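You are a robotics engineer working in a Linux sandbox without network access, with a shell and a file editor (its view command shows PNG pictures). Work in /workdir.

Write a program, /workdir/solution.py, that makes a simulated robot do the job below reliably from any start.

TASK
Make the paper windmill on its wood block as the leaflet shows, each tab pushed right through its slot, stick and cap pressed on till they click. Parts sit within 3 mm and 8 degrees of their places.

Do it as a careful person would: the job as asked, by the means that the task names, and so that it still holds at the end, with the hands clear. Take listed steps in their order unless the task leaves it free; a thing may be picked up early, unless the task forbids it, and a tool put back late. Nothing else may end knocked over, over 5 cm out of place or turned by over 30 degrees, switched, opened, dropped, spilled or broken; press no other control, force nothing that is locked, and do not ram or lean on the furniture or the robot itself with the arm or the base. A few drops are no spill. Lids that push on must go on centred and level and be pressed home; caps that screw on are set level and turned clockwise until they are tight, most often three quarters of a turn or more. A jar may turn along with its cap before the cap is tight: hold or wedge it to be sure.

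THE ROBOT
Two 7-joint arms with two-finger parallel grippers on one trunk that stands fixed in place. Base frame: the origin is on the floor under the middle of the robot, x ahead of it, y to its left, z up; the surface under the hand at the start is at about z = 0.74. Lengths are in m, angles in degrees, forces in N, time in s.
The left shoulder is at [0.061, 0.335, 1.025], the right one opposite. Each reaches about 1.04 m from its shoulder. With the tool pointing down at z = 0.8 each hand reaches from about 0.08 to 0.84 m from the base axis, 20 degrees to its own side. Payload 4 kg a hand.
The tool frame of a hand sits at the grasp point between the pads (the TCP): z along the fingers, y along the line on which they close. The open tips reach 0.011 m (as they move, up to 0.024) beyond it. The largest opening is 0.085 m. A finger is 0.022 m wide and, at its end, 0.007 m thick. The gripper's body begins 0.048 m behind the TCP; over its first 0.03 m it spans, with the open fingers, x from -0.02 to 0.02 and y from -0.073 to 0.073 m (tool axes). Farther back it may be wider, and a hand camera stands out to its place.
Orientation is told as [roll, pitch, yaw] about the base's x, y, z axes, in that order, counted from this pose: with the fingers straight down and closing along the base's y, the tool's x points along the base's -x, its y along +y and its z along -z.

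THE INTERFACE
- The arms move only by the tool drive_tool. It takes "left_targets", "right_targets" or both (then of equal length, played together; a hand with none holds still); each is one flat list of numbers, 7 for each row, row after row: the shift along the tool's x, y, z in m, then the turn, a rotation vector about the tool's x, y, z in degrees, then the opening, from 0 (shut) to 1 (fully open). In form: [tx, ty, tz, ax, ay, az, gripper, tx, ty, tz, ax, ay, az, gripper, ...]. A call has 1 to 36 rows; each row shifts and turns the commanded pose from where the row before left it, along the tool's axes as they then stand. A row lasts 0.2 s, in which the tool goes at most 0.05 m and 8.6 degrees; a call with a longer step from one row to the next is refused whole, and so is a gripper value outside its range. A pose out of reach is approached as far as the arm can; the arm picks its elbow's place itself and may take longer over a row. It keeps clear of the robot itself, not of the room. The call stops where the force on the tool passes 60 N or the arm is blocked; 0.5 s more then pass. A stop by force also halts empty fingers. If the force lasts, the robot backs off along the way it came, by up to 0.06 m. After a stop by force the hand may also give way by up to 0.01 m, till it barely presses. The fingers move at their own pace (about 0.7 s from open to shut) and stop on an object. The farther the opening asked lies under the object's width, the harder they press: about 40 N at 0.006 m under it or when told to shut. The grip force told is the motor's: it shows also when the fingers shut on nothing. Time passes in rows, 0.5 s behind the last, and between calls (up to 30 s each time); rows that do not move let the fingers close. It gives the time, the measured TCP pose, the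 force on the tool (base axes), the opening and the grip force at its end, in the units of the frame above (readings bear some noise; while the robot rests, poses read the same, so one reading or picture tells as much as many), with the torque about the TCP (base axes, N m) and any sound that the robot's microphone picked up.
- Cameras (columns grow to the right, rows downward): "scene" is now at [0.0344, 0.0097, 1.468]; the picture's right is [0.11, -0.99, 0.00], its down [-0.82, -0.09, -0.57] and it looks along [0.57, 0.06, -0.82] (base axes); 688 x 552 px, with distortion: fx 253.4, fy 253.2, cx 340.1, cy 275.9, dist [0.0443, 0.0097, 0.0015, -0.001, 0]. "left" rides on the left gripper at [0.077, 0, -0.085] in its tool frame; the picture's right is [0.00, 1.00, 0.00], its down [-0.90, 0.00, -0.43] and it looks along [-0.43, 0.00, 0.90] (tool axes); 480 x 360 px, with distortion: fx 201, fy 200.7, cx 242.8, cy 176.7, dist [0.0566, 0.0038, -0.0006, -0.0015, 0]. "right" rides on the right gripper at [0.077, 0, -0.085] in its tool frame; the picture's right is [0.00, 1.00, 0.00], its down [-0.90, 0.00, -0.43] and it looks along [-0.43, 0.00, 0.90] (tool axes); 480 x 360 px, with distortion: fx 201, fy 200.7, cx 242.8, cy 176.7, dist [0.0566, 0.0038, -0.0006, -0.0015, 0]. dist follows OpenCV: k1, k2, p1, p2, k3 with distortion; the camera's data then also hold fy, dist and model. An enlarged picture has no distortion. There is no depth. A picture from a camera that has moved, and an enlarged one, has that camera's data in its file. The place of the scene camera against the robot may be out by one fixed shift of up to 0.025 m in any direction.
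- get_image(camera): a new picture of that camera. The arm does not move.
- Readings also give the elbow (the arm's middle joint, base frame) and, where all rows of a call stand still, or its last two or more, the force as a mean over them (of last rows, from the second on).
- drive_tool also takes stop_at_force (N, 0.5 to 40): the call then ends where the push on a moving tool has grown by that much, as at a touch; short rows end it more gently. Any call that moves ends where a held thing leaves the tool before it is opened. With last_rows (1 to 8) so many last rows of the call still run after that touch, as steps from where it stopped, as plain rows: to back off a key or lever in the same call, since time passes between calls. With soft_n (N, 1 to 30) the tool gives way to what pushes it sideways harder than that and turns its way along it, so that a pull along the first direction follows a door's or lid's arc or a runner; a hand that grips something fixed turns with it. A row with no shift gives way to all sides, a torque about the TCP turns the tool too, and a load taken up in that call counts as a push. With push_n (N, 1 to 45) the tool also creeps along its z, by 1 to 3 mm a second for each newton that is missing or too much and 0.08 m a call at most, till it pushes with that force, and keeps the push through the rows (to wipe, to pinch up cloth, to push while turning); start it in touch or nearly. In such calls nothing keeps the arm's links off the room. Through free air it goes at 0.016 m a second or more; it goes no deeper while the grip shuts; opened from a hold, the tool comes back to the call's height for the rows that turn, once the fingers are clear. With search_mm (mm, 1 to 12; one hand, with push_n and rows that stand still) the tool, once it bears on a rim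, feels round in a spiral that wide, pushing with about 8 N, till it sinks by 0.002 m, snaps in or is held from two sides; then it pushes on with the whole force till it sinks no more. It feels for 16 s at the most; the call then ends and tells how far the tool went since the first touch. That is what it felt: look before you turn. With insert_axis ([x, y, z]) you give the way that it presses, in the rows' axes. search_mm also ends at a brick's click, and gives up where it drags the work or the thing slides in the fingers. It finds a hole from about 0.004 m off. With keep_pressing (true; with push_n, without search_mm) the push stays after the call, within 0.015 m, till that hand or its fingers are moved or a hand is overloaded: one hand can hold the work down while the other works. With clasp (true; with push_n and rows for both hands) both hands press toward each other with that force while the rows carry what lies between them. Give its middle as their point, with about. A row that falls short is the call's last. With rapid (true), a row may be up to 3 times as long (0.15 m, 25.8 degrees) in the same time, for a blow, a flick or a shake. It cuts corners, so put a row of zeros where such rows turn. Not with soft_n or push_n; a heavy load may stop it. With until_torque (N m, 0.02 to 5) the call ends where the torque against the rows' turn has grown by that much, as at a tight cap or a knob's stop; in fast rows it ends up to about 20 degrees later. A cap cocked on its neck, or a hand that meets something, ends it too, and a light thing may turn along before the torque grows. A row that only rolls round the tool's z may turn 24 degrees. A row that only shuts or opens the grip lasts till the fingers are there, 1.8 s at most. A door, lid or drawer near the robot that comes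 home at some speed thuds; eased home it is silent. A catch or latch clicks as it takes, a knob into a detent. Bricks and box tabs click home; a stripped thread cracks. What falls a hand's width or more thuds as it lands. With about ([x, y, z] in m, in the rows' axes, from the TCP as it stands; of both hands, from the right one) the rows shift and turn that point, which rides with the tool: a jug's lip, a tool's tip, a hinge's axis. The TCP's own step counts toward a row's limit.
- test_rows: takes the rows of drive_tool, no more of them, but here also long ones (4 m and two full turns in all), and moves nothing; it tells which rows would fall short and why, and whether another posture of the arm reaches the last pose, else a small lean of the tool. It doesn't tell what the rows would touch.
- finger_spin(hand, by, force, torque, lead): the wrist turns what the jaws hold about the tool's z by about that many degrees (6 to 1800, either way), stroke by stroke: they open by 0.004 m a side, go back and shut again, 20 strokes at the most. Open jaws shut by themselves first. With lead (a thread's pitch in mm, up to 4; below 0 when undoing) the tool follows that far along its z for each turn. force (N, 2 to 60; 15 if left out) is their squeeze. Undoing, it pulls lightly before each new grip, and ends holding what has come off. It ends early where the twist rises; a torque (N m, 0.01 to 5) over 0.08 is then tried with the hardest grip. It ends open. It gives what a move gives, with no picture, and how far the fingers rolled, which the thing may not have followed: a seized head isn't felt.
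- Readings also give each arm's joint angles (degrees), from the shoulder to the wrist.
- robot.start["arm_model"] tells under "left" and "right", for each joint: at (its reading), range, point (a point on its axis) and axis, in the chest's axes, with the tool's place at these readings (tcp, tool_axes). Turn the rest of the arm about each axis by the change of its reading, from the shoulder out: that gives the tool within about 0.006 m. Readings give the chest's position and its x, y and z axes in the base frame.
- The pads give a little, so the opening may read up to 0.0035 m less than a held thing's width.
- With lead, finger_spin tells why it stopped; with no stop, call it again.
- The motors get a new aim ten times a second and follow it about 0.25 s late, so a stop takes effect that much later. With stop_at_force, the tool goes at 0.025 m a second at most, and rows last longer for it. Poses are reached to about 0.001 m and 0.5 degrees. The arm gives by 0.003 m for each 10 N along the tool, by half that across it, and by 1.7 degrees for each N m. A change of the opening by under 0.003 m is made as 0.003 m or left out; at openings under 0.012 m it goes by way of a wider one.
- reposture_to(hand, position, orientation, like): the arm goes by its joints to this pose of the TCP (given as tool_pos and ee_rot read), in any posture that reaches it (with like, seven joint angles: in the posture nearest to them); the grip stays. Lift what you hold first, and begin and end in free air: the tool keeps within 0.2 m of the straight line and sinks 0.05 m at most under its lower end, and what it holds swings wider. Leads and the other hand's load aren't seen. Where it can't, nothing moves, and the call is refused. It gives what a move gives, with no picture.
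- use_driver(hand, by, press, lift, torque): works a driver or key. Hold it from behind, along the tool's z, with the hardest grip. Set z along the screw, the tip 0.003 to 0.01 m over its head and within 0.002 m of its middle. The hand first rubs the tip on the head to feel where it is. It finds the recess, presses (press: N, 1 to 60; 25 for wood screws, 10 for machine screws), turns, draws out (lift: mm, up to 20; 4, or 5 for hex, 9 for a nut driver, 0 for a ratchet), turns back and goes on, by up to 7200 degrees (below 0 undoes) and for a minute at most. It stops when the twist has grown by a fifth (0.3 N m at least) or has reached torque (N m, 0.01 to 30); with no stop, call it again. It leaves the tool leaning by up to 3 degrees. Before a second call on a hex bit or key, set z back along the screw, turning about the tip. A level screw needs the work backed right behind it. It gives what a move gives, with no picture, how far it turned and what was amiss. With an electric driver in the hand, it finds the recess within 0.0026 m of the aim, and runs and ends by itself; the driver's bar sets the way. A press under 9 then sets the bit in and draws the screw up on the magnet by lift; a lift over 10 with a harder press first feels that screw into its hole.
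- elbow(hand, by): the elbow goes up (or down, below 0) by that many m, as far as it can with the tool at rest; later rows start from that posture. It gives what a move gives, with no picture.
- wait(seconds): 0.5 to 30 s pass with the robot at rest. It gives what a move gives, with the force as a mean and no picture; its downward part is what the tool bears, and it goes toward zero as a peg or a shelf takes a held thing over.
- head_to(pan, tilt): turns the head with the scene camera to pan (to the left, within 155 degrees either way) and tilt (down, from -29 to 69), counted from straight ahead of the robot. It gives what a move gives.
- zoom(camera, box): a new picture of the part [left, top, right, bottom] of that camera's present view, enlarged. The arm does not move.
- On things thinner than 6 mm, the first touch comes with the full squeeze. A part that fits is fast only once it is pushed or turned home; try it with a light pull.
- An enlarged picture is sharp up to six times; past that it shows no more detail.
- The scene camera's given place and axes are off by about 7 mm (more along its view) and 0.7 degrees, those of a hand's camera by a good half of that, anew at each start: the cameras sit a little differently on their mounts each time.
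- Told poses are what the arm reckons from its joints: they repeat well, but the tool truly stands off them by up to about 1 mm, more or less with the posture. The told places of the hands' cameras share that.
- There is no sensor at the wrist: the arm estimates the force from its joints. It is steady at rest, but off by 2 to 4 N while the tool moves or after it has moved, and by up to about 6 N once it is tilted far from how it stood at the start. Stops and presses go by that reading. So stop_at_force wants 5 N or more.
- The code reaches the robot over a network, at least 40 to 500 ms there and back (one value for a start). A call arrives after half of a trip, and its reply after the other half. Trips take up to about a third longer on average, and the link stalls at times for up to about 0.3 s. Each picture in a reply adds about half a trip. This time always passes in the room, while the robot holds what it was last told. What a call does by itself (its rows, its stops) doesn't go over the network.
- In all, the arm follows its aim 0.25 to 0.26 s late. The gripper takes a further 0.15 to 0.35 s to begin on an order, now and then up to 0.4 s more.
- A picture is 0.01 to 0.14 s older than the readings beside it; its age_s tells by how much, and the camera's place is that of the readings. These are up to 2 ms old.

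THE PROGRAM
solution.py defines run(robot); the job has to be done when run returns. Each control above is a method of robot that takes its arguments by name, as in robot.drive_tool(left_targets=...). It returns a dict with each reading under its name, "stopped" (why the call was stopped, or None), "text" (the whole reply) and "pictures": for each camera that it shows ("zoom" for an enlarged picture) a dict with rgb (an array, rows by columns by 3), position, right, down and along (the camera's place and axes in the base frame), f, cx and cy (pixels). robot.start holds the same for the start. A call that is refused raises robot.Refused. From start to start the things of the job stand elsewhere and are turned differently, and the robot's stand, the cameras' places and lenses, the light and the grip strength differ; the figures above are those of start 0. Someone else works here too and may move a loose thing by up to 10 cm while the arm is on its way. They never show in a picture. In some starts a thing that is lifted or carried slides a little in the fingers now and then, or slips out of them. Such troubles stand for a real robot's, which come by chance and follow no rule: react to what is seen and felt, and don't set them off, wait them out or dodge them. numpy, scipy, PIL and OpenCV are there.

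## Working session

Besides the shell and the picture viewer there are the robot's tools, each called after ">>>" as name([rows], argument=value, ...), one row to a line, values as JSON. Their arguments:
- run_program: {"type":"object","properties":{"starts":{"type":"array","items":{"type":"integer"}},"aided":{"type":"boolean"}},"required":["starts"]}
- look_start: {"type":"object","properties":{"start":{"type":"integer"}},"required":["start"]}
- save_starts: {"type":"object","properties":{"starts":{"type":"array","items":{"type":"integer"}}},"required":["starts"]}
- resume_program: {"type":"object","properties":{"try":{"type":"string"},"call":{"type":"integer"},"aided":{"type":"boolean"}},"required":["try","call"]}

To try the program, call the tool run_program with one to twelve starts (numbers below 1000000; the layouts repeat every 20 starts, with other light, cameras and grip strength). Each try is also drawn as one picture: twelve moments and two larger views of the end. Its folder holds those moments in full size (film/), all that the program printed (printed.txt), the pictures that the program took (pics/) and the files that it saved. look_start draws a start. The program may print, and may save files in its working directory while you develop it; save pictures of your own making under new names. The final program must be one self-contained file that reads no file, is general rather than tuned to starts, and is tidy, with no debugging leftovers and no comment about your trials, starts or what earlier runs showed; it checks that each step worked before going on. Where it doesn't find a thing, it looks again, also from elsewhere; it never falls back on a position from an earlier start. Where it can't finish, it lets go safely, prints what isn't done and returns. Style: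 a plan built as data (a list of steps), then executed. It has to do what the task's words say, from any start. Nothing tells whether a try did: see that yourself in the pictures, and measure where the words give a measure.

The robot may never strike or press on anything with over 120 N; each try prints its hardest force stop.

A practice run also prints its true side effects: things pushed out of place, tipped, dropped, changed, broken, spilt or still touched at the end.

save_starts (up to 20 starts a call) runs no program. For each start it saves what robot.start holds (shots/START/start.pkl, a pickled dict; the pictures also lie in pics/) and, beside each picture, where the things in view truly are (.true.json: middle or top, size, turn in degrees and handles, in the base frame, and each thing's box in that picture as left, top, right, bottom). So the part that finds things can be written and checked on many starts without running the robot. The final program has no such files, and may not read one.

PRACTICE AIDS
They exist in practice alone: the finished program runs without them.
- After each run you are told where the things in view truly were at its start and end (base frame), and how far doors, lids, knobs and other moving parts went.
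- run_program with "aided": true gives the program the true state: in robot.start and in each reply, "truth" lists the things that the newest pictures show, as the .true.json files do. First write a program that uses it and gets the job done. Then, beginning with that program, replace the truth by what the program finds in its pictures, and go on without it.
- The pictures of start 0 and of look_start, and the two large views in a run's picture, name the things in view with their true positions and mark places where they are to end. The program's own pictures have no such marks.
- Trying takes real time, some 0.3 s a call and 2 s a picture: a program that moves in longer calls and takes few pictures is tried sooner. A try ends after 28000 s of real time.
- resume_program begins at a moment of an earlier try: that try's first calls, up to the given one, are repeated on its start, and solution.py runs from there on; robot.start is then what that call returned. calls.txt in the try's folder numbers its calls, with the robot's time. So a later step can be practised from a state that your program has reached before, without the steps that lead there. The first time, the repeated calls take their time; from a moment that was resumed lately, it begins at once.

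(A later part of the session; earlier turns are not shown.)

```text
start 139: the program ran to its end; ended at 864 s after 378 calls; force stops 3, the hardest at 60 N; side effects: none; picture: runs/073_start139/film.png
truly, at the start (base frame, m): hub bead middle [0.614, 0.177, 0.757], turned 45.0 degrees; hub bead middle [0.613, 0.354, 0.757], turned -97.0 degrees; windmill card middle [0.475, 0.065, 0.776], turned -45.0 degrees; pinned stick middle [0.477, 0.23, 0.781], turned 0.0 degrees; pin cap middle [0.598, 0.292, 0.76], turned 45.0 degrees; windmill card second tip middle [0.529, 0.151, 0.776], turned to -0.0 degrees (shut 149.0, open 0.0); windmill card second vane middle [0.489, 0.137, 0.776], turned to -0.0 degrees (shut 80.0, open 0.0); windmill card third tip middle [0.389, 0.119, 0.776], turned to -0.0 degrees (shut 149.0, open 0.0); windmill card third vane middle [0.403, 0.079, 0.776], turned to -0.0 degrees (shut 80.0, open 0.0); windmill card fourth tip middle [0.421, -0.021, 0.776], turned to -0.0 degrees (shut 149.0, open 0.0); windmill card fourth vane middle [0.461, -0.007, 0.776], turned to -0.0 degrees (shut 80.0, open 0.0); paper windmill board middle [0.475, -0.055, 0.765], turned -90.0 degrees; windmill card first vane middle [0.547, 0.051, 0.776], turned to -0.0 degrees (shut 80.0, open 0.0); windmill card first tip middle [0.561, 0.011, 0.776], turned to -0.0 degrees (shut 149.0, open 0.0); bamboo handle middle [0.475, -0.348, 0.791], turned -90.0 degrees
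truly, at the end (base frame, m): hub bead middle [0.475, -0.176, 0.813], turned 136.0 degrees; windmill card middle [0.476, -0.176, 0.806], turned -48.0 degrees; pinned stick middle [0.476, -0.238, 0.809], turned -90.0 degrees; pin cap middle [0.476, -0.176, 0.829], turned -79.0 degrees; windmill card second vane middle [0.483, -0.115, 0.823], turned to 82.9 degrees (shut 80.0, open 0.0); windmill card second tip middle [0.487, -0.135, 0.827], turned to 146.8 degrees (shut 149.0, open 0.0); windmill card third tip middle [0.435, -0.165, 0.827], turned to 146.5 degrees (shut 149.0, open 0.0); windmill card third vane middle [0.415, -0.169, 0.822], turned to 83.7 degrees (shut 80.0, open 0.0); paper windmill board middle [0.475, -0.055, 0.765], turned -90.0 degrees; windmill card first tip middle [0.517, -0.188, 0.827], turned to 147.3 degrees (shut 149.0, open 0.0); bamboo handle middle [0.475, -0.349, 0.791], turned -90.0 degrees; windmill card first vane middle [0.537, -0.183, 0.823], turned to 81.5 degrees (shut 80.0, open 0.0); windmill card fourth tip middle [0.465, -0.216, 0.827], turned to 146.4 degrees (shut 149.0, open 0.0); windmill card fourth vane middle [0.469, -0.237, 0.823], turned to 83.9 degrees (shut 80.0, open 0.0)
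truly, parts that move: windmill card second tip turns from 149 (shut) to 0 (open) degrees: -0 at the start, -0 to 154.1 on the way, 146.8 at the end; windmill card second vane turns from 80 (shut) to 0 (open) degrees: -0 at the start, -0.1 to 94.3 on the way, 82.9 at the end; windmill card third tip turns from 149 (shut) to 0 (open) degrees: -0 at the start, -0 to 153.8 on the way, 146.5 at the end; windmill card third vane turns from 80 (shut) to 0 (open) degrees: -0 at the start, -0.2 to 99.5 on the way, 83.7 at the end; windmill card fourth tip turns from 149 (shut) to 0 (open) degrees: -0 at the start, -1 to 153.8 on the way, 146.4 at the end; windmill card fourth vane turns from 80 (shut) to 0 (open) degrees: -0 at the start, -0 to 92.4 on the way, 83.9 at the end; windmill card first vane turns from 80 (shut) to 0 (open) degrees: -0 at the start, -0.1 to 95.2 on the way, 81.5 at the end; windmill card first tip turns from 149 (shut) to 0 (open) degrees: -0 at the start, -0 to 154.1 on the way, 147.3 at the end
Trying to fold vane 2 and push its tab through its slot: the right hand was stopped on its way: stopped in row 14 (left hand): the force on the tool passed its limit at 60 N (the readings are from after the stop); the commanded pose is now the measured one.
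Trying to fold vane 2 and push its tab through its slot: the right hand was stopped on its way: stopped in row 12 (left hand): the force on the tool passed its limit at 60 N (the readings are from after the stop); the commanded pose is now the measured one.
Trying to fold vane 3 and push its tab through its slot: the right hand was stopped on its way: stopped in row 3 (left hand): the force on the tool passed its limit at 60 N (the readings are from after the stop); the commanded pose is now the measured one.
The windmill is finished.

start 140: the program ran to its end; ended at 702 s after 316 calls; force stops 0; side effects: none; picture: runs/073_start140/film.png
truly, at the start (base frame, m): hub bead middle [0.427, 0.305, 0.757], turned -91.0 degrees; hub bead middle [0.496, 0.381, 0.757], turned -14.0 degrees; windmill card middle [0.525, 0.165, 0.776], turned -45.0 degrees; pinned stick middle [0.527, 0.33, 0.781], turned 0.0 degrees; pin cap middle [0.691, 0.388, 0.76], turned 146.0 degrees; windmill card fourth tip middle [0.471, 0.079, 0.776], turned to -0.0 degrees (shut 149.0, open 0.0); windmill card fourth vane middle [0.511, 0.093, 0.776], turned to -0.0 degrees (shut 80.0, open 0.0); windmill card third vane middle [0.453, 0.179, 0.776], turned to -0.0 degrees (shut 80.0, open 0.0); paper windmill board middle [0.525, 0.045, 0.765], turned -90.0 degrees; windmill card third tip middle [0.439, 0.219, 0.776], turned to -0.0 degrees (shut 149.0, open 0.0); windmill card second vane middle [0.539, 0.237, 0.776], turned to -0.0 degrees (shut 80.0, open 0.0); windmill card second tip middle [0.579, 0.251, 0.776], turned to -0.0 degrees (shut 149.0, open 0.0); windmill card first tip middle [0.611, 0.111, 0.776], turned to -0.0 degrees (shut 149.0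, open 0.0); windmill card first vane middle [0.597, 0.151, 0.776], turned to -0.0 degrees (shut 80.0, open 0.0); bamboo handle middle [0.525, -0.248, 0.791], turned -90.0 degrees
truly, at the end (base frame, m): hub bead middle [0.525, -0.075, 0.813], turned 33.0 degrees; windmill card middle [0.524, -0.074, 0.806], turned -46.0 degrees; pinned stick middle [0.525, -0.137, 0.809], turned -90.0 degrees; pin cap middle [0.525, -0.075, 0.829], turned 81.0 degrees; windmill card second vane middle [0.53, -0.013, 0.822], turned to 83.1 degrees (shut 80.0, open 0.0); windmill card second tip middle [0.535, -0.033, 0.826], turned to 146.7 degrees (shut 149.0, open 0.0); windmill card third tip middle [0.484, -0.064, 0.827], turned to 146.5 degrees (shut 149.0, open 0.0); windmill card third vane middle [0.463, -0.069, 0.823], turned to 83.7 degrees (shut 80.0, open 0.0); paper windmill board middle [0.525, 0.045, 0.765], turned -90.0 degrees; windmill card first tip middle [0.566, -0.084, 0.827], turned to 146.8 degrees (shut 149.0, open 0.0); windmill card first vane middle [0.586, -0.079, 0.822], turned to 83.0 degrees (shut 80.0, open 0.0); windmill card fourth tip middle [0.515, -0.115, 0.827], turned to 146.6 degrees (shut 149.0, open 0.0); windmill card fourth vane middle [0.52, -0.135, 0.823], turned to 83.5 degrees (shut 80.0, open 0.0); bamboo handle middle [0.525, -0.248, 0.791], turned -90.0 degrees
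truly, parts that move: windmill card fourth tip turns from 149 (shut) to 0 (open) degrees: -0 at the start, -0.4 to 155.1 on the way, 146.6 at the end; windmill card fourth vane turns from 80 (shut) to 0 (open) degrees: -0 at the start, -0 to 91 on the way, 83.5 at the end; windmill card third vane turns from 80 (shut) to 0 (open) degrees: -0 at the start, -0.1 to 96.7 on the way, 83.7 at the end; windmill card third tip turns from 149 (shut) to 0 (open) degrees: -0 at the start, -0 to 154.3 on the way, 146.5 at the end; windmill card second vane turns from 80 (shut) to 0 (open) degrees: -0 at the start, -0.1 to 93.1 on the way, 83.1 at the end; windmill card second tip turns from 149 (shut) to 0 (open) degrees: -0 at the start, -0 to 153.8 on the way, 146.7 at the end; windmill card first tip turns from 149 (shut) to 0 (open) degrees: -0 at the start, -0 to 155 on the way, 146.8 at the end; windmill card first vane turns from 80 (shut) to 0 (open) degrees: -0 at the start, -0.1 to 99.1 on the way, 83 at the end
The windmill is finished.

start 141: the program ran to its end; ended at 610 s after 324 calls; force stops 0; side effects: none; picture: runs/073_start141/film.png
truly, at the start (base frame, m): hub bead middle [0.514, 0.374, 0.746], turned -136.0 degrees; hub bead middle [0.455, 0.278, 0.757], turned -153.0 degrees; windmill card middle [0.475, 0.065, 0.776], turned -45.0 degrees; pinned stick middle [0.477, 0.23, 0.781], turned 0.0 degrees; pin cap middle [0.605, 0.303, 0.76], turned -122.0 degrees; windmill card fourth tip middle [0.421, -0.021, 0.776], turned to -0.0 degrees (shut 149.0, open 0.0); windmill card fourth vane middle [0.461, -0.007, 0.776], turned to -0.0 degrees (shut 80.0, open 0.0); windmill card third vane middle [0.403, 0.079, 0.776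], turned to -0.0 degrees (shut 80.0, open 0.0); windmill card third tip middle [0.389, 0.119, 0.776], turned to -0.0 degrees (shut 149.0, open 0.0); paper windmill board middle [0.475, -0.055, 0.765], turned -90.0 degrees; windmill card first vane middle [0.547, 0.051, 0.776], turned to -0.0 degrees (shut 80.0, open 0.0); windmill card first tip middle [0.561, 0.011, 0.776], turned to -0.0 degrees (shut 149.0, open 0.0); windmill card second vane middle [0.489, 0.137, 0.776], turned to -0.0 degrees (shut 80.0, open 0.0); windmill card second tip middle [0.529, 0.151, 0.776], turned to -0.0 degrees (shut 149.0, open 0.0)
truly, at the end (base frame, m): hub bead middle [0.476, -0.175, 0.813], turned 52.0 degrees; windmill card middle [0.475, -0.174, 0.806], turned -46.0 degrees; pinned stick middle [0.476, -0.237, 0.809], turned -90.0 degrees; pin cap middle [0.476, -0.175, 0.829], turned 113.0 degrees; windmill card second vane middle [0.48, -0.113, 0.822], turned to 83.4 degrees (shut 80.0, open 0.0); windmill card second tip middle [0.485, -0.133, 0.826], turned to 146.6 degrees (shut 149.0, open 0.0); windmill card third tip middle [0.434, -0.164, 0.827], turned to 146.5 degrees (shut 149.0, open 0.0); windmill card third vane middle [0.414, -0.17, 0.823], turned to 83.8 degrees (shut 80.0, open 0.0); paper windmill board middle [0.475, -0.055, 0.765], turned -90.0 degrees; windmill card first tip middle [0.517, -0.184, 0.827], turned to 146.7 degrees (shut 149.0, open 0.0); bamboo handle middle [0.475, -0.348, 0.791], turned -90.0 degrees; windmill card first vane middle [0.537, -0.179, 0.822], turned to 83.1 degrees (shut 80.0, open 0.0); windmill card fourth tip middle [0.466, -0.215, 0.827], turned to 146.3 degrees (shut 149.0, open 0.0); windmill card fourth vane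 middle [0.471, -0.235, 0.823], turned to 84.1 degrees (shut 80.0, open 0.0)
truly, parts that move: windmill card fourth tip turns from 149 (shut) to 0 (open) degrees: -0 at the start, -0.4 to 154.6 on the way, 146.3 at the end; windmill card fourth vane turns from 80 (shut) to 0 (open) degrees: -0 at the start, -0 to 100.2 on the way, 84.1 at the end; windmill card third vane turns from 80 (shut) to 0 (open) degrees: -0 at the start, -0.1 to 99.9 on the way, 83.8 at the end; windmill card third tip turns from 149 (shut) to 0 (open) degrees: -0 at the start, -0 to 153.4 on the way, 146.5 at the end; windmill card first vane turns from 80 (shut) to 0 (open) degrees: -0 at the start, -0 to 95.4 on the way, 83.1 at the end; windmill card first tip turns from 149 (shut) to 0 (open) degrees: -0 at the start, -0 to 154 on the way, 146.7 at the end; windmill card second vane turns from 80 (shut) to 0 (open) degrees: -0 at the start, -0 to 98.4 on the way, 83.4 at the end; windmill card second tip turns from 149 (shut) to 0 (open) degrees: -0 at the start, -0 to 154.4 on the way, 146.6 at the end
The windmill is finished.

start 142: the program ran to its end; ended at 624 s after 316 calls; force stops 0; side effects: none; picture: runs/073_start142/film.png
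truly, at the start (base frame, m): hub bead middle [0.635, 0.386, 0.757], turned 134.0 degrees; hub bead middle [0.579, 0.26, 0.757], turned 127.0 degrees; windmill card middle [0.475, 0.115, 0.776], turned -45.0 degrees; pinned stick middle [0.477, 0.28, 0.781], turned 0.0 degrees; pin cap middle [0.56, 0.339, 0.76], turned 87.0 degrees; windmill card fourth tip middle [0.421, 0.029, 0.776], turned to -0.0 degrees (shut 149.0, open 0.0); windmill card fourth vane middle [0.461, 0.043, 0.776], turned to -0.0 degrees (shut 80.0, open 0.0); windmill card third vane middle [0.403, 0.129, 0.776], turned to -0.0 degrees (shut 80.0, open 0.0); paper windmill board middle [0.475, -0.005, 0.765], turned -90.0 degrees; windmill card third tip middle [0.389, 0.169, 0.776], turned to -0.0 degrees (shut 149.0, open 0.0); windmill card second tip middle [0.529, 0.202, 0.776], turned to -0.0 degrees (shut 149.0, open 0.0); windmill card second vane middle [0.489, 0.187, 0.776], turned to -0.0 degrees (shut 80.0, open 0.0); windmill card first tip middle [0.561, 0.061, 0.776], turned to -0.0 degrees (shut 149.0, open 0.0); windmill card first vane middle [0.547, 0.101, 0.776], turned to -0.0 degrees (shut 80.0, open 0.0); bamboo handle middle [0.475, -0.298, 0.791], turned -90.0 degrees
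truly, at the end (base frame, m): hub bead middle [0.475, -0.125, 0.813], turned 32.0 degrees; windmill card middle [0.476, -0.124, 0.806], turned -46.0 degrees; pinned stick middle [0.475, -0.187, 0.809], turned -90.0 degrees; pin cap middle [0.475, -0.125, 0.83], turned -54.0 degrees; windmill card second vane middle [0.48, -0.063, 0.823], turned to 83.3 degrees (shut 80.0, open 0.0); windmill card second tip middle [0.485, -0.083, 0.827], turned to 146.7 degrees (shut 149.0, open 0.0); windmill card third tip middle [0.434, -0.114, 0.827], turned to 146.7 degrees (shut 149.0, open 0.0); windmill card third vane middle [0.414, -0.119, 0.822], turned to 83.2 degrees (shut 80.0, open 0.0); paper windmill board middle [0.475, -0.005, 0.765], turned -90.0 degrees; windmill card first tip middle [0.517, -0.135, 0.827], turned to 147.2 degrees (shut 149.0, open 0.0); windmill card first vane middle [0.537, -0.129, 0.823], turned to 81.8 degrees (shut 80.0, open 0.0); windmill card fourth tip middle [0.466, -0.165, 0.827], turned to 146.4 degrees (shut 149.0, open 0.0); bamboo handle middle [0.475, -0.298, 0.791], turned -90.0 degrees; windmill card fourth vane middle [0.471, -0.185, 0.823], turned to 84.1 degrees (shut 80.0, open 0.0)
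truly, parts that move: windmill card fourth tip turns from 149 (shut) to 0 (open) degrees: -0 at the start, -0 to 154.7 on the way, 146.4 at the end; windmill card fourth vane turns from 80 (shut) to 0 (open) degrees: -0 at the start, -0 to 92.8 on the way, 84.1 at the end; windmill card third vane turns from 80 (shut) to 0 (open) degrees: -0 at the start, -0.2 to 95.3 on the way, 83.2 at the end; windmill card third tip turns from 149 (shut) to 0 (open) degrees: -0 at the start, -0 to 154.7 on the way, 146.7 at the end; windmill card second tip turns from 149 (shut) to 0 (open) degrees: -0 at the start, -0 to 154.1 on the way, 146.7 at the end; windmill card second vane turns from 80 (shut) to 0 (open) degrees: -0 at the start, -0.1 to 93.1 on the way, 83.3 at the end; windmill card first tip turns from 149 (shut) to 0 (open) degrees: -0 at the start, -0 to 155 on the way, 147.2 at the end; windmill card first vane turns from 80 (shut) to 0 (open) degrees: -0 at the start, -0 to 92.7 on the way, 81.8 at the end
The windmill is finished.

start 143: the program ran to its end; ended at 668 s after 340 calls; force stops 0; side effects: none; picture: runs/073_start143/film.png
truly, at the start (base frame, m): hub bead middle [0.641, 0.412, 0.757], turned 18.0 degrees; hub bead middle [0.532, 0.241, 0.757], turned -145.0 degrees; windmill card middle [0.525, 0.115, 0.776], turned -45.0 degrees; pinned stick middle [0.527, 0.28, 0.781], turned 0.0 degrees; pin cap middle [0.644, 0.316, 0.76], turned 110.0 degrees; windmill card fourth tip middle [0.471, 0.029, 0.776], turned to -0.0 degrees (shut 149.0, open 0.0); windmill card fourth vane middle [0.511, 0.043, 0.776], turned to -0.0 degrees (shut 80.0, open 0.0); windmill card third vane middle [0.453, 0.129, 0.776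], turned to -0.0 degrees (shut 80.0, open 0.0); paper windmill board middle [0.525, -0.005, 0.765], turned -90.0 degrees; windmill card third tip middle [0.439, 0.169, 0.776], turned to -0.0 degrees (shut 149.0, open 0.0); windmill card first tip middle [0.611, 0.061, 0.776], turned to -0.0 degrees (shut 149.0, open 0.0); windmill card first vane middle [0.597, 0.101, 0.776], turned to -0.0 degrees (shut 80.0, open 0.0); windmill card second tip middle [0.579, 0.202, 0.776], turned to -0.0 degrees (shut 149.0, open 0.0); windmill card second vane middle [0.539, 0.187, 0.776], turned to -0.0 degrees (shut 80.0, open 0.0); bamboo handle middle [0.525, -0.298, 0.791], turned -90.0 degrees
truly, at the end (base frame, m): hub bead middle [0.526, -0.125, 0.813], turned -101.0 degrees; windmill card middle [0.525, -0.124, 0.806], turned -46.0 degrees; pinned stick middle [0.526, -0.187, 0.809], turned -90.0 degrees; pin cap middle [0.526, -0.125, 0.829], turned 44.0 degrees; windmill card second vane middle [0.53, -0.063, 0.822], turned to 82.8 degrees (shut 80.0, open 0.0); windmill card second tip middle [0.535, -0.083, 0.827], turned to 146.9 degrees (shut 149.0, open 0.0); windmill card third tip middle [0.484, -0.115, 0.827], turned to 146.5 degrees (shut 149.0, open 0.0); windmill card third vane middle [0.464, -0.12, 0.823], turned to 83.7 degrees (shut 80.0, open 0.0); paper windmill board middle [0.525, -0.005, 0.765], turned -90.0 degrees; windmill card first tip middle [0.567, -0.134, 0.827], turned to 146.8 degrees (shut 149.0, open 0.0); windmill card first vane middle [0.587, -0.129, 0.822], turned to 82.8 degrees (shut 80.0, open 0.0); windmill card fourth tip middle [0.516, -0.166, 0.827], turned to 146.8 degrees (shut 149.0, open 0.0); windmill card fourth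 vane middle [0.521, -0.186, 0.823], turned to 82.9 degrees (shut 80.0, open 0.0); bamboo handle middle [0.525, -0.298, 0.791], turned -90.0 degrees
truly, parts that move: windmill card fourth tip turns from 149 (shut) to 0 (open) degrees: -0 at the start, -0.4 to 154.8 on the way, 146.8 at the end; windmill card fourth vane turns from 80 (shut) to 0 (open) degrees: -0 at the start, -0 to 89.2 on the way, 82.9 at the end; windmill card third vane turns from 80 (shut) to 0 (open) degrees: -0 at the start, -0.1 to 88.7 on the way, 83.7 at the end; windmill card third tip turns from 149 (shut) to 0 (open) degrees: -0 at the start, -0 to 154.8 on the way, 146.5 at the end; windmill card first tip turns from 149 (shut) to 0 (open) degrees: -0 at the start, -0 to 154.9 on the way, 146.8 at the end; windmill card first vane turns from 80 (shut) to 0 (open) degrees: -0 at the start, -0 to 91.2 on the way, 82.8 at the end; windmill card second tip turns from 149 (shut) to 0 (open) degrees: -0 at the start, -0 to 154.9 on the way, 146.9 at the end; windmill card second vane turns from 80 (shut) to 0 (open) degrees: -0 at the start, -0 to 90.4 on the way, 82.8 at the end
The windmill is finished.

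start 144: the program ran to its end; ended at 796 s after 394 calls; force stops 2, the hardest at 60 N; side effects: none; picture: runs/073_start144/film.png
truly, at the start (base frame, m): hub bead middle [0.46, 0.38, 0.757], turned -51.0 degrees; hub bead middle [0.402, 0.241, 0.757], turned 129.0 degrees; windmill card middle [0.425, 0.115, 0.776], turned -45.0 degrees; pinned stick middle [0.427, 0.28, 0.781], turned 0.0 degrees; pin cap middle [0.491, 0.447, 0.749], turned -54.0 degrees; windmill card fourth tip middle [0.371, 0.029, 0.776], turned to -0.0 degrees (shut 149.0, open 0.0); windmill card fourth vane middle [0.411, 0.043, 0.776], turned to -0.0 degrees (shut 80.0, open 0.0); paper windmill board middle [0.425, -0.005, 0.765], turned -90.0 degrees; windmill card third vane middle [0.353, 0.129, 0.776], turned to -0.0 degrees (shut 80.0, open 0.0); windmill card first tip middle [0.511, 0.061, 0.776], turned to -0.0 degrees (shut 149.0, open 0.0); windmill card first vane middle [0.497, 0.101, 0.776], turned to -0.0 degrees (shut 80.0, open 0.0); windmill card third tip middle [0.339, 0.169, 0.776], turned to -0.0 degrees (shut 149.0, open 0.0); windmill card second vane middle [0.439, 0.187, 0.776], turned to -0.0 degrees (shut 80.0, open 0.0); windmill card second tip middle [0.479, 0.201, 0.776], turned to -0.0 degrees (shut 149.0, open 0.0); bamboo handle middle [0.425, -0.298, 0.791], turned -90.0 degrees; paper windmill leaflet middle [0.748, -0.047, 0.873], turned -88.0 degrees
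truly, at the end (base frame, m): hub bead middle [0.425, -0.125, 0.813], turned -45.0 degrees; windmill card middle [0.425, -0.125, 0.806], turned -45.0 degrees; pinned stick middle [0.425, -0.187, 0.809], turned -90.0 degrees; pin cap middle [0.425, -0.125, 0.83], turned 0.0 degrees; windmill card second vane middle [0.429, -0.063, 0.822], turned to 82.6 degrees (shut 80.0, open 0.0); windmill card second tip middle [0.434, -0.083, 0.827], turned to 146.9 degrees (shut 149.0, open 0.0); windmill card third tip middle [0.383, -0.116, 0.827], turned to 146.6 degrees (shut 149.0, open 0.0); windmill card third vane middle [0.363, -0.121, 0.822], turned to 83.4 degrees (shut 80.0, open 0.0); paper windmill board middle [0.425, -0.005, 0.765], turned -90.0 degrees; windmill card first tip middle [0.466, -0.134, 0.827], turned to 147.1 degrees (shut 149.0, open 0.0); windmill card first vane middle [0.486, -0.129, 0.823], turned to 82.2 degrees (shut 80.0, open 0.0); windmill card fourth tip middle [0.415, -0.166, 0.827], turned to 146.8 degrees (shut 149.0, open 0.0); bamboo handle middle [0.425, -0.298, 0.791], turned -90.0 degrees; windmill card fourth vane middle [0.421, -0.186, 0.823], turned to 82.8 degrees (shut 80.0, open 0.0); paper windmill leaflet middle [0.748, -0.047, 0.873], turned -88.0 degrees
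truly, parts that move: windmill card fourth tip turns from 149 (shut) to 0 (open) degrees: -0 at the start, -1.1 to 154.8 on the way, 146.8 at the end; windmill card fourth vane turns from 80 (shut) to 0 (open) degrees: -0 at the start, -0.1 to 91.2 on the way, 82.8 at the end; windmill card third vane turns from 80 (shut) to 0 (open) degrees: -0 at the start, -0.1 to 97.6 on the way, 83.4 at the end; windmill card first tip turns from 149 (shut) to 0 (open) degrees: -0 at the start, -0 to 154.9 on the way, 147.1 at the end; windmill card first vane turns from 80 (shut) to 0 (open) degrees: -0 at the start, -0.1 to 91.1 on the way, 82.2 at the end; windmill card third tip turns from 149 (shut) to 0 (open) degrees: -0 at the start, -0 to 154.2 on the way, 146.6 at the end; windmill card second vane turns from 80 (shut) to 0 (open) degrees: -0 at the start, -0 to 94.1 on the way, 82.6 at the end; windmill card second tip turns from 149 (shut) to 0 (open) degrees: -0 at the start, -0 to 154.9 on the way, 146.9 at the end
Trying to fold vane 2 and push its tab through its slot: the right hand was stopped on its way: stopped in row 14 (left hand): the force on the tool passed its limit at 60 N (the readings are from after the stop); the commanded pose is now the measured one.
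Trying to fold vane 3 and push its tab through its slot: the right hand was stopped on its way: stopped in row 1 (left hand): the force on the tool passed its limit at 60 N (the readings are from after the stop); the commanded pose is now the measured one.
The windmill is finished.

start 145: the program ran to its end; ended at 707 s after 356 calls; force stops 1, the hardest at 60 N; side effects: none; picture: runs/073_start145/film.png
truly, at the start (base frame, m): hub bead middle [0.543, 0.384, 0.748], turned -178.0 degrees; hub bead middle [0.64, 0.303, 0.757], turned 37.0 degrees; windmill card middle [0.575, 0.065, 0.776], turned -45.0 degrees; pinned stick middle [0.577, 0.23, 0.781], turned 0.0 degrees; pin cap middle [0.71, 0.324, 0.76], turned 125.0 degrees; windmill card fourth tip middle [0.521, -0.021, 0.776], turned to -0.0 degrees (shut 149.0, open 0.0); windmill card fourth vane middle [0.561, -0.007, 0.776], turned to -0.0 degrees (shut 80.0, open 0.0); windmill card third vane middle [0.503, 0.079, 0.776], turned to -0.0 degrees (shut 80.0, open 0.0); paper windmill board middle [0.575, -0.055, 0.765], turned -90.0 degrees; windmill card third tip middle [0.489, 0.119, 0.776], turned to -0.0 degrees (shut 149.0, open 0.0); windmill card first tip middle [0.661, 0.011, 0.776], turned to -0.0 degrees (shut 149.0, open 0.0); windmill card first vane middle [0.647, 0.051, 0.776], turned to -0.0 degrees (shut 80.0, open 0.0); windmill card second vane middle [0.589, 0.137, 0.776], turned to -0.0 degrees (shut 80.0, open 0.0); bamboo handle middle [0.575, -0.348, 0.791], turned -90.0 degrees
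truly, at the end (base frame, m): hub bead middle [0.576, -0.174, 0.813], turned 159.0 degrees; windmill card middle [0.576, -0.175, 0.806], turned -45.0 degrees; pinned stick middle [0.576, -0.237, 0.809], turned -90.0 degrees; pin cap middle [0.576, -0.175, 0.829], turned 41.0 degrees; windmill card second vane middle [0.58, -0.113, 0.822], turned to 83.0 degrees (shut 80.0, open 0.0); windmill card second tip middle [0.585, -0.133, 0.826], turned to 146.8 degrees (shut 149.0, open 0.0); windmill card third tip middle [0.535, -0.165, 0.827], turned to 146.6 degrees (shut 149.0, open 0.0); windmill card third vane middle [0.515, -0.17, 0.823], turned to 83.4 degrees (shut 80.0, open 0.0); paper windmill board middle [0.575, -0.055, 0.765], turned -90.0 degrees; windmill card first tip middle [0.617, -0.184, 0.827], turned to 146.9 degrees (shut 149.0, open 0.0); windmill card first vane middle [0.637, -0.179, 0.822], turned to 82.7 degrees (shut 80.0, open 0.0); windmill card fourth tip middle [0.566, -0.215, 0.827], turned to 146.5 degrees (shut 149.0, open 0.0); windmill card fourth vane middle [0.572, -0.236, 0.823], turned to 83.7 degrees (shut 80.0, open 0.0); bamboo handle middle [0.576, -0.348, 0.791], turned -90.0 degrees; paper windmill leaflet middle [0.898, -0.128, 0.873], turned -95.0 degrees
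truly, parts that move: windmill card fourth tip turns from 149 (shut) to 0 (open) degrees: -0 at the start, -1.4 to 154.8 on the way, 146.5 at the end; windmill card fourth vane turns from 80 (shut) to 0 (open) degrees: -0 at the start, -0.8 to 95.5 on the way, 83.7 at the end; windmill card third vane turns from 80 (shut) to 0 (open) degrees: -0 at the start, -0.1 to 94 on the way, 83.4 at the end; windmill card third tip turns from 149 (shut) to 0 (open) degrees: -0 at the start, -0 to 154.4 on the way, 146.6 at the end; windmill card first tip turns from 149 (shut) to 0 (open) degrees: -0 at the start, -0 to 154.4 on the way, 146.9 at the end; windmill card first vane turns from 80 (shut) to 0 (open) degrees: -0 at the start, -0 to 96.8 on the way, 82.7 at the end; windmill card second vane turns from 80 (shut) to 0 (open) degrees: -0 at the start, -0 to 95.2 on the way, 83 at the end; windmill card second tip turns from 149 (shut) to 0 (open) degrees: -0 at the start, -0 to 154.6 on the way, 146.8 at the end
Trying to fold vane 4 and push its tab through its slot: the right hand was stopped on its way: stopped in row 3 (left hand): the force on the tool passed its limit at 60 N (the readings are from after the stop); the commanded pose is now the measured one.
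The windmill is finished.

start 146: the program ran to its end; ended at 642 s after 332 calls; force stops 0; side effects: none; picture: runs/073_start146/film.png
truly, at the start (base frame, m): hub bead middle [0.5, 0.129, 0.757], turned -145.0 degrees; hub bead middle [0.546, 0.309, 0.757], turned 146.0 degrees; windmill card middle [0.525, 0.015, 0.776], turned -45.0 degrees; pinned stick middle [0.527, 0.18, 0.781], turned 0.0 degrees; pin cap middle [0.624, 0.265, 0.76], turned 149.0 degrees; windmill card fourth tip middle [0.471, -0.071, 0.776], turned to -0.0 degrees (shut 149.0, open 0.0); windmill card fourth vane middle [0.511, -0.057, 0.776], turned to -0.0 degrees (shut 80.0, open 0.0); paper windmill board middle [0.525, -0.105, 0.765], turned -90.0 degrees; windmill card third vane middle [0.453, 0.029, 0.776], turned to -0.0 degrees (shut 80.0, open 0.0); windmill card first tip middle [0.611, -0.039, 0.776], turned to -0.0 degrees (shut 149.0, open 0.0); windmill card third tip middle [0.439, 0.069, 0.776], turned to -0.0 degrees (shut 149.0, open 0.0); windmill card first vane middle [0.597, 0.001, 0.776], turned to -0.0 degrees (shut 80.0, open 0.0); windmill card second vane middle [0.539, 0.087, 0.776], turned to -0.0 degrees (shut 80.0, open 0.0); windmill card second tip middle [0.579, 0.102, 0.776], turned to -0.0 degrees (shut 149.0, open 0.0); bamboo handle middle [0.525, -0.398, 0.791], turned -90.0 degrees
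truly, at the end (base frame, m): hub bead middle [0.525, -0.225, 0.813], turned -66.0 degrees; windmill card middle [0.526, -0.224, 0.806], turned -48.0 degrees; pinned stick middle [0.525, -0.287, 0.809], turned -90.0 degrees; pin cap middle [0.525, -0.225, 0.829], turned 38.0 degrees; windmill card second vane middle [0.533, -0.163, 0.823], turned to 83.1 degrees (shut 80.0, open 0.0); windmill card second tip middle [0.537, -0.184, 0.827], turned to 146.7 degrees (shut 149.0, open 0.0); windmill card third tip middle [0.485, -0.213, 0.827], turned to 146.5 degrees (shut 149.0, open 0.0); windmill card third vane middle [0.465, -0.217, 0.822], turned to 83.8 degrees (shut 80.0, open 0.0); paper windmill board middle [0.525, -0.105, 0.765], turned -90.0 degrees; windmill card first tip middle [0.567, -0.236, 0.827], turned to 147.0 degrees (shut 149.0, open 0.0); windmill card first vane middle [0.587, -0.232, 0.823], turned to 82.4 degrees (shut 80.0, open 0.0); bamboo handle middle [0.525, -0.398, 0.791], turned -90.0 degrees; windmill card fourth tip middle [0.514, -0.265, 0.827], turned to 146.4 degrees (shut 149.0, open 0.0); windmill card fourth vane middle [0.518, -0.285, 0.823], turned to 84.0 degrees (shut 80.0, open 0.0); paper windmill leaflet middle [0.885, -0.114, 0.873], turned -82.0 degrees
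truly, parts that move: windmill card fourth tip turns from 149 (shut) to 0 (open) degrees: -0 at the start, -0.5 to 154.5 on the way, 146.4 at the end; windmill card fourth vane turns from 80 (shut) to 0 (open) degrees: -0 at the start, -0.3 to 92.9 on the way, 84 at the end; windmill card third vane turns from 80 (shut) to 0 (open) degrees: -0 at the start, -0.1 to 94.4 on the way, 83.8 at the end; windmill card first tip turns from 149 (shut) to 0 (open) degrees: -0 at the start, -0 to 154.6 on the way, 147 at the end; windmill card third tip turns from 149 (shut) to 0 (open) degrees: -0 at the start, -0 to 154.3 on the way, 146.5 at the end; windmill card first vane turns from 80 (shut) to 0 (open) degrees: -0 at the start, -0 to 94.3 on the way, 82.4 at the end; windmill card second vane turns from 80 (shut) to 0 (open) degrees: -0 at the start, -0 to 93.3 on the way, 83.1 at the end; windmill card second tip turns from 149 (shut) to 0 (open) degrees: -0 at the start, -0 to 154.5 on the way, 146.7 at the end
The windmill is finished.

start 147: the program ran to its end; ended at 635 s after 320 calls; force stops 0; side effects: none; picture: runs/073_start147/film.png
truly, at the start (base frame, m): hub bead middle [0.555, 0.21, 0.757], turned 135.0 degrees; hub bead middle [0.298, 0.191, 0.757], turned -135.0 degrees; windmill card middle [0.425, 0.115, 0.776], turned -45.0 degrees; pinned stick middle [0.427, 0.28, 0.781], turned 0.0 degrees; pin cap middle [0.521, 0.399, 0.76], turned -20.0 degrees; windmill card fourth tip middle [0.371, 0.029, 0.776], turned to -0.0 degrees (shut 149.0, open 0.0); windmill card fourth vane middle [0.411, 0.043, 0.776], turned to -0.0 degrees (shut 80.0, open 0.0); paper windmill board middle [0.425, -0.005, 0.765], turned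 -90.0 degrees; windmill card third vane middle [0.353, 0.129, 0.776], turned to -0.0 degrees (shut 80.0, open 0.0); windmill card first tip middle [0.511, 0.061, 0.776], turned to -0.0 degrees (shut 149.0, open 0.0); windmill card first vane middle [0.497, 0.101, 0.776], turned to -0.0 degrees (shut 80.0, open 0.0); windmill card third tip middle [0.339, 0.169, 0.776], turned to -0.0 degrees (shut 149.0, open 0.0); windmill card second tip middle [0.479, 0.202, 0.776], turned to -0.0 degrees (shut 149.0, open 0.0); windmill card second vane middle [0.439, 0.187, 0.776], turned to -0.0 degrees (shut 80.0, open 0.0); bamboo handle middle [0.425, -0.298, 0.791], turned -90.0 degrees; paper windmill leaflet middle [0.739, -0.017, 0.873], turned -97.0 degrees
truly, at the end (base frame, m): hub bead middle [0.426, -0.125, 0.813], turned -56.0 degrees; windmill card middle [0.426, -0.125, 0.806], turned -48.0 degrees; pinned stick middle [0.426, -0.187, 0.809], turned -90.0 degrees; pin cap middle [0.426, -0.125, 0.829], turned 126.0 degrees; windmill card second vane middle [0.433, -0.064, 0.822], turned to 82.9 degrees (shut 80.0, open 0.0); windmill card second tip middle [0.437, -0.084, 0.826], turned to 146.8 degrees (shut 149.0, open 0.0); windmill card third tip middle [0.385, -0.114, 0.827], turned to 146.5 degrees (shut 149.0, open 0.0); windmill card third vane middle [0.365, -0.118, 0.823], turned to 83.9 degrees (shut 80.0, open 0.0); paper windmill board middle [0.425, -0.005, 0.765], turned -90.0 degrees; windmill card first tip middle [0.467, -0.136, 0.827], turned to 146.7 degrees (shut 149.0, open 0.0); windmill card first vane middle [0.487, -0.132, 0.822], turned to 83.3 degrees (shut 80.0, open 0.0); windmill card fourth tip middle [0.415, -0.165, 0.827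], turned to 146.2 degrees (shut 149.0, open 0.0); bamboo handle middle [0.425, -0.298, 0.791], turned -90.0 degrees; windmill card fourth vane middle [0.419, -0.186, 0.823], turned to 84.5 degrees (shut 80.0, open 0.0); paper windmill leaflet middle [0.739, -0.017, 0.873], turned -97.0 degrees
truly, parts that move: windmill card fourth tip turns from 149 (shut) to 0 (open) degrees: -0 at the start, -1.2 to 154.8 on the way, 146.2 at the end; windmill card fourth vane turns from 80 (shut) to 0 (open) degrees: -0 at the start, -0.2 to 92.9 on the way, 84.5 at the end; windmill card third vane turns from 80 (shut) to 0 (open) degrees: -0 at the start, -0.2 to 95.5 on the way, 83.9 at the end; windmill card first tip turns from 149 (shut) to 0 (open) degrees: -0 at the start, -0 to 155 on the way, 146.7 at the end; windmill card first vane turns from 80 (shut) to 0 (open) degrees: -0 at the start, -0.1 to 93.6 on the way, 83.3 at the end; windmill card third tip turns from 149 (shut) to 0 (open) degrees: -0 at the start, -0 to 153.9 on the way, 146.5 at the end; windmill card second tip turns from 149 (shut) to 0 (open) degrees: -0 at the start, -0 to 155 on the way, 146.8 at the end; windmill card second vane turns from 80 (shut) to 0 (open) degrees: -0 at the start, -0.1 to 92.4 on the way, 82.9 at the end
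The windmill is finished.
```

```bash
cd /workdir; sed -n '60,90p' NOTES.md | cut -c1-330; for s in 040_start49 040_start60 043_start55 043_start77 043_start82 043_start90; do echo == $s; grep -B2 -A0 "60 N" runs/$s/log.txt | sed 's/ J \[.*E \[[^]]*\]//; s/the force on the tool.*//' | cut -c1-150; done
```

```text
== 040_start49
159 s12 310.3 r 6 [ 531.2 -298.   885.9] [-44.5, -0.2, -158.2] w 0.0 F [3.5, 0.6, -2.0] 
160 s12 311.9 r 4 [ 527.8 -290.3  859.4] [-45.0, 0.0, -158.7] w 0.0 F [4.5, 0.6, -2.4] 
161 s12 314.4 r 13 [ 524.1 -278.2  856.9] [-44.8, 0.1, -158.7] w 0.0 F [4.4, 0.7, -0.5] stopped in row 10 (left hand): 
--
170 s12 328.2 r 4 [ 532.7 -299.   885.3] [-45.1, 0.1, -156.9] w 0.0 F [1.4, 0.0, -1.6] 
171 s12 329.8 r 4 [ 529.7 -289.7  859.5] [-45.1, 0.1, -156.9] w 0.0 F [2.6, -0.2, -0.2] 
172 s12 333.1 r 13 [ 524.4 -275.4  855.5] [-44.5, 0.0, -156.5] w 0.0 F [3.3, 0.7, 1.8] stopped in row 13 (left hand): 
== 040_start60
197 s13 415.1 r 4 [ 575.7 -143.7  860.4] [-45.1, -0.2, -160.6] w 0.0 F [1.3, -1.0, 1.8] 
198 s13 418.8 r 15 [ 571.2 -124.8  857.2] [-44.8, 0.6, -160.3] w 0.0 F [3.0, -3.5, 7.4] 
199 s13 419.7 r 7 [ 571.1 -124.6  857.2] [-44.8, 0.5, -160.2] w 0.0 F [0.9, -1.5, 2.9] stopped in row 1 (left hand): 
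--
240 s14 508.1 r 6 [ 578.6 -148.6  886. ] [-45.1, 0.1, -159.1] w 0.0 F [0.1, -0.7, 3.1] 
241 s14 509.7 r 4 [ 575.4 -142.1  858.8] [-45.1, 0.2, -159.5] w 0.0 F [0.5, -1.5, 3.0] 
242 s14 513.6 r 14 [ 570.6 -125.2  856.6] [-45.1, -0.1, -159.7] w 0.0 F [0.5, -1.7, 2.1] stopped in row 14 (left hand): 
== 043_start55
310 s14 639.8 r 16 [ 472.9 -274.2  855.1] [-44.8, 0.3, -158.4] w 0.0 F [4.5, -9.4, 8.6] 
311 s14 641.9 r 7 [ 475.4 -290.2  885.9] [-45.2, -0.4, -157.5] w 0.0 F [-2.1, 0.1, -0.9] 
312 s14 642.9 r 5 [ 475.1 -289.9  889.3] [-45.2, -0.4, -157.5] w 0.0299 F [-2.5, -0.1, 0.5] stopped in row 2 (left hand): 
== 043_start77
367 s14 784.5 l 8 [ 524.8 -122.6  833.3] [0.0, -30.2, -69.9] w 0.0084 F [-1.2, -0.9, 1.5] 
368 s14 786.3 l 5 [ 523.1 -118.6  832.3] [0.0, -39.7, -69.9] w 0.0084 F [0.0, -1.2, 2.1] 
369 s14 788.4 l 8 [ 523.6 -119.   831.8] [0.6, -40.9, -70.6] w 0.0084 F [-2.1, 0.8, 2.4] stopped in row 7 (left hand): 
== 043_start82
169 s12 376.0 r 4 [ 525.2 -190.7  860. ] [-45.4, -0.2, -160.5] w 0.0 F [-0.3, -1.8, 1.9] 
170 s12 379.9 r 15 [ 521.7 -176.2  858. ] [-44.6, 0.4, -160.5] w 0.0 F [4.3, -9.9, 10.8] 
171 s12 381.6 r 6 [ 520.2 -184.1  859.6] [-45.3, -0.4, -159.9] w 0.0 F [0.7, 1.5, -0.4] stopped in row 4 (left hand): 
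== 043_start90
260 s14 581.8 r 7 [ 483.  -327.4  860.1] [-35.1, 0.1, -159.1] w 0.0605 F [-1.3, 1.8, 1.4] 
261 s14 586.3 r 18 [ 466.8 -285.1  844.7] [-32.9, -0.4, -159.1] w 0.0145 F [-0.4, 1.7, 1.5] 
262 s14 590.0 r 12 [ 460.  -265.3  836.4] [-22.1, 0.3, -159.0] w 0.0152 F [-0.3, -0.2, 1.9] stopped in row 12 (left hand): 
```

```bash
cd /workdir && ls -d runs/05[3-9]_* runs/060_*; ls dev/x*.py; for r in 054 055 056 057 058 059 060; do d=$(ls -d runs/${r}_* | head -1); echo "=== $d"; head -c 900 $d/printed.txt; done
```

```text
runs/053_start102
runs/053_start103
runs/053_start106
runs/053_start108
runs/053_start113
runs/054_start103
runs/055_start103
runs/056_start103
runs/057_start103
runs/058_start103
runs/058_start104
runs/059_start103
runs/060_start103
dev/x1.py
dev/x10.py
dev/x11.py
dev/x12.py
dev/x13.py
dev/x14.py
dev/x15.py
dev/x2.py
dev/x3.py
dev/x4.py
dev/x5.py
dev/x6.py
dev/x7.py
dev/x8.py
dev/x9.py
=== runs/054_start103
t: 335.4
left_tool_pos: [0.5252, -0.1154, 0.8317]
left_ee_rot: [-0.2, -41.2, -70.1]
left_wrist_force: [-1.2, 0.1, 0.8]
left_torque: [-0.1, -0.34, 0.07]
left_grip_width: 0.0089
left_finger_force: 0.3
left_joint angles: [40.2, 44.7, 12.0, 101.8, -94.5, 31.3, -59.3]
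left_elbow: [0.2899, 0.142, 1.3231]
right_tool_pos: [0.5751, -0.1796, 0.8572]
right_ee_rot: [-45.1, 0.2, -157.8]
right_wrist_force: [1.0, -1.7, -0.2]
right_torque: [0.15, 0.42, 0.14]
right_grip_width: 0.0
right_finger_force: 27.2
right_joint angles: [4.1, 56.2, 18.8, 71.6, -52.1, 88.2, 51.2]
right_elbow: [0.41, -0.3111, 1.2571]
right joints allow a turn about the tool's z of: [230.0, -190.0]
chest position: [-0.0, 0.0001, 1.0248]
chest axes: [[1.0, 0.0, 0.0001], [0.0, 1.0, 0.0], [-0.0001, 0.0, 1.0]]
head pan, tilt: [1.8, 56.2]
stops so far: 1, the hardest at 60 N
stopped in row 10 (left hand): the force on the tool passed its li=== runs/055_start103
0 R [0. 0. 0.] [ 0.6 -0.9  0. ] L [0. 0. 0.] [-1.7  0.8 20.8] [-0.09 -0.44  0.19] 8.9 0.1 70.4 153.8 0
6 R [-6.19  0.79 -1.37] [-0.8 -1.8 -0.3] L [0. 0. 0.] [-1.7  0.8 21. ] [-0.07 -0.43  0.19] 8.9 0.0 70.4 153.7 0
10 R [-8.26  0.13 -2.9 ] [ 1.7 -5.3  3.3] L [ 0.   0.  -0.1] [-1.5  1.  20.9] [-0.1  -0.38  0.22] 8.9 0.3 70.4 153.7 1
13 R [-12.48   0.15  -3.3 ] [ 3.6 -7.6  9.8] L [-0.1  0.5  0.2] [-11.1  20.4  43.4] [-1.03 -0.55  0.01] 8.9 0.7 77.8 151.6 1
15 R [-12.79   0.71  -4.1 ] [ 2.4 -5.2  2.5] L [-0.6  1.3  1.3] [-1.3  0.   0.5] [-0.12 -0.47  0.02] 8.9 0.7 78.0 151.5 0
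17 R [-13.9    1.39  -4.76] [ 5.8 -7.   4.4] L [-1.1  1.   1.2] [-1.9  0.   0.6] [-0.13 -0.45  0.01] 8.9 0.7 78.1 151.5 0
19 R [-14.9    1.01  -4.26] [ 8.6 -8.6  7.9] L [-1.3  0.6  1.8] [-2.1 -0.2  1.9] [-0.11 -0.41 -0.03] 8.9 0.9 78.5 151.2 0
21 R [-18.48   0.71  -5.19] [  9.2 -11.9  10.8] L [-1.5  0.1  2.1] [-3.3  0=== runs/056_start103
0 332.9 R [0. 0. 0.] [1.06 0.22 0.  ] L [0. 0. 0.] [-1.38 -1.27 20.8 ] [ 0.37 -0.25  0.19] 8.9 0.1 []
6 334.3 R [-6.27  0.6  -1.97] [ 0.66  0.81 -0.3 ] L [0. 0. 0.] [-1.33 -1.4  20.9 ] [ 0.39 -0.23  0.2 ] 8.9 0.1 []
10 335.6 R [-8.65 -0.03 -2.2 ] [2.01 0.69 0.3 ] L [-0.04 -0.09 -0.1 ] [-1.96 -1.36 21.2 ] [ 0.37 -0.27  0.18] 8.9 0.1 []
11 336.6 R [-9.05  0.28 -2.73] [5.47 1.22 2.8 ] L [-0.35 -0.07 -0.1 ] [-2.05 -1.32 21.3 ] [ 0.35 -0.25  0.21] 8.9 0.1 []
12 337.7 R [-11.29   0.87  -3.73] [4.89 1.14 5.6 ] L [-0.37  0.15  0.3 ] [ 0.72 -0.08 15.9 ] [ 0.21 -0.33  0.08] 8.9 0.2 []
13 339.2 R [-11.96   0.34  -3.4 ] [3.22 1.28 1.9 ] L [-1.22  0.18  1.9 ] [-1.15 -2.02  1.3 ] [ 0.4  -0.3   0.05] 8.9 0.0 []
pic 339.2 R [-11.96   0.34  -3.4 ] [3.22 1.28 1.9 ] L [-1.22  0.18  1.9 ] [-1.15 -2.02  1.3 ] [ 0.4  -0.3   0.05] 8.9 0.0 ['taken']
pic 339.2 R [-11.96   0.34  -3.4 ] [3.22 1.28 1.9 ] L [-1.22  === runs/057_start103
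11 336.6 R [-9.26  0.35 -3.2 ] [2.61 2.17 3.7 ] L [-0.22 -0.02  0.3 ] [ 2.53 -1.47 14.8 ] [ 0.35 -0.05  0.16] 8.9
   call 5 stopped in row 1 (left hand): the force on the tool passed its limit at 60 N (the readings
     -1/19(0.1) -0/-0(1.4) -0/-0(1.5) -0/-0(1.5) -0/-0(1.5)
12 341.8 R [-10.56   0.31  -3.7 ] [3.33 0.48 2.4 ] L [-1.08  0.01  1.4 ] [-0.54 -0.53  0.2 ] [ 0.39 -0.29  0.06] 8.9
     -1/0(1.4) -1/1(1.4) -1/2(1.9) -1/1(1.9) -1/2(1.9) -1/1(1.9)
pressed 352.1 R [-3.12 -0.68 -1.07] [ 0.2 -0.3 -1. ] L [0.67 0.59 0.6 ] [-4.61 -3.63 20.9 ] [ 0.44 -0.24  0.2 ] 8.9
     -4/21(0.6) -4/20(0.6)
13 355.6 R [-9.84 -0.16 -2.35] [ 5.04 -0.87  3.  ] L [0.97 0.79 0.6 ] [-5.06 -3.66 21.  ] [ 0.4  -0.23  0.24] 8.9
     -5/20(0.6) -4/20(0.6) -5/21(0.6)
16 359.7 R [-12.32   0.91  -2.52] [9.86 0.62 9.2 ] L [1.06 0.75 0.6 ] [-5.02 -3.57 21.  ] [ 0.4  -0.22  0.25] 8.9
     -5/20(0.6) -5/21(0.6) -6/21(0=== runs/058_start103
30 [ 44.  46.  13.  93. -63.  29. -93.] [-6.6  6.3 22.2] 23 23 23 23 23 | 23 23 23 23 23 23 23 23 23 23
35 [ 35.  46.  -0.  97. -72.  20. -79.] [-6.5  6.1 22. ] 22 22 22 22 22 | 22 22 22 22 22 22 22 22 22 22
40 [ 23.  48. -15. 102. -95.  14. -49.] [-4.8  6.3 23.3] 21 21 21 21 21 | 22 22 22 22 23 22 22 22 22 22
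45 [  29.   48.   -3.  106. -114.   28.  -33.] [-6.5  6.8 22. ] 22 22 22 22 22 | 22 21 21 21 22 21 21 21 21 21
50 [  30.   49.    1.  109. -122.   37.  -24.] [-5.7  6.8 21.7] 20 20 20 20 20 | 20 20 20 20 20 20 20 20 20 20
=== runs/059_start103
6 334.3 R [-6.27  0.6  -1.97] [ 0.66  0.81 -0.3 ] L [0. 0. 0.] [-1.33 -1.4  20.9 ] [ 0.39 -0.23  0.2 ] 8.9 [0. 0. 0. 0. 0. 0. 0.]
10 335.6 R [-8.89  0.17 -2.  ] [3.33 0.48 1.9 ] L [-0.09  0.04 -0.1 ] [-1.7  -1.25 21.1 ] [ 0.35 -0.22  0.23] 8.9 [ 0.   0.   0.   0.   0.   0.  -0.1]
11 336.6 R [-9.26  0.35 -3.2 ] [2.61 2.17 3.7 ] L [-0.22 -0.02  0.3 ] [ 2.53 -1.47 14.8 ] [ 0.35 -0.05  0.16] 8.9 [ 0.   0.   0.   0.  -0.1  0.   0. ]
    337.5 R [-10.5    0.31  -3.17] [3.72 0.64 3.1 ] L [-0.48 -0.13  0.1 ] [-1.41  0.79 19.  ] [ 0.37 -0.49  0.11] 8.9 [ 0.   0.   0.   0.  -0.1  0.   0. ]
   call 5 stopped in row 1 (left hand): the force on the tool passed its limit at 60 N (the readings
    338.2 R [-10.41   0.18  -3.27] [1.9  0.41 2.  ] L [-0.98 -0.03  1.4 ] [-0.3 -0.2 -0.1] [ 0.39 -0.29  0.05] 8.9 [-0.2 -0.2 -0.2  0.2 -0.1  0.   0.1]
=== runs/060_start103
6 334.1 R [-6.28  0.79 -0.47] [1.69 0.17 0.  ] L [0. 0. 0.] [-1.48 -1.23 20.8 ] [ 0.37 -0.26  0.19] (70.4, 0)
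10 335.4 R [-9.17 -0.16 -0.77] [ 0.65 -0.26  0.6 ] L [0. 0. 0.] [-1.48 -1.23 20.9 ] [ 0.36 -0.25  0.19] (70.4, 0)
11 336.5 R [-10.16  -0.25  -0.8 ] [3.15 1.09 2.4 ] L [-0.22 -0.02 -0.1 ] [-2.35 -0.99 21.3 ] [ 0.39 -0.29  0.19] (70.5, 1)
    337.7 R [-11.51  -0.1   -0.97] [1.9  0.41 1.  ] L [ 0.09 -0.04  0.  ] [-1.95  0.25 21.  ] [ 0.19 -0.27  0.02] (71.1, 1)
    338.8 R [-11.28  -0.05  -1.07] [1.67 0.4  0.8 ] L [0.22 0.02 0.  ] [-1.91  0.35 21.6 ] [ 0.22 -0.33  0.03] (71.1, 1)
12 339.9 R [-12.35   0.28  -0.89] [2.44 0.41 0.6 ] L [0.13 0.05 0.  ] [-1.65  0.46 20.8 ] [ 0.18 -0.29  0.03] (71.1, 1)
13 341.0 R [-12.62  -0.15  -1.27] [1.58 0.43 2.9 ] L [ 0.19 -0.08  0.  ] [-1.97  0.48 21.6 ] [ 0.2  -0.32  0.02] (71.1, 1)
    342.1 R [-12.68  -0.09  -1.1 ] [1.3  0.55 3.  ] L [ 0.19 -0.0
```

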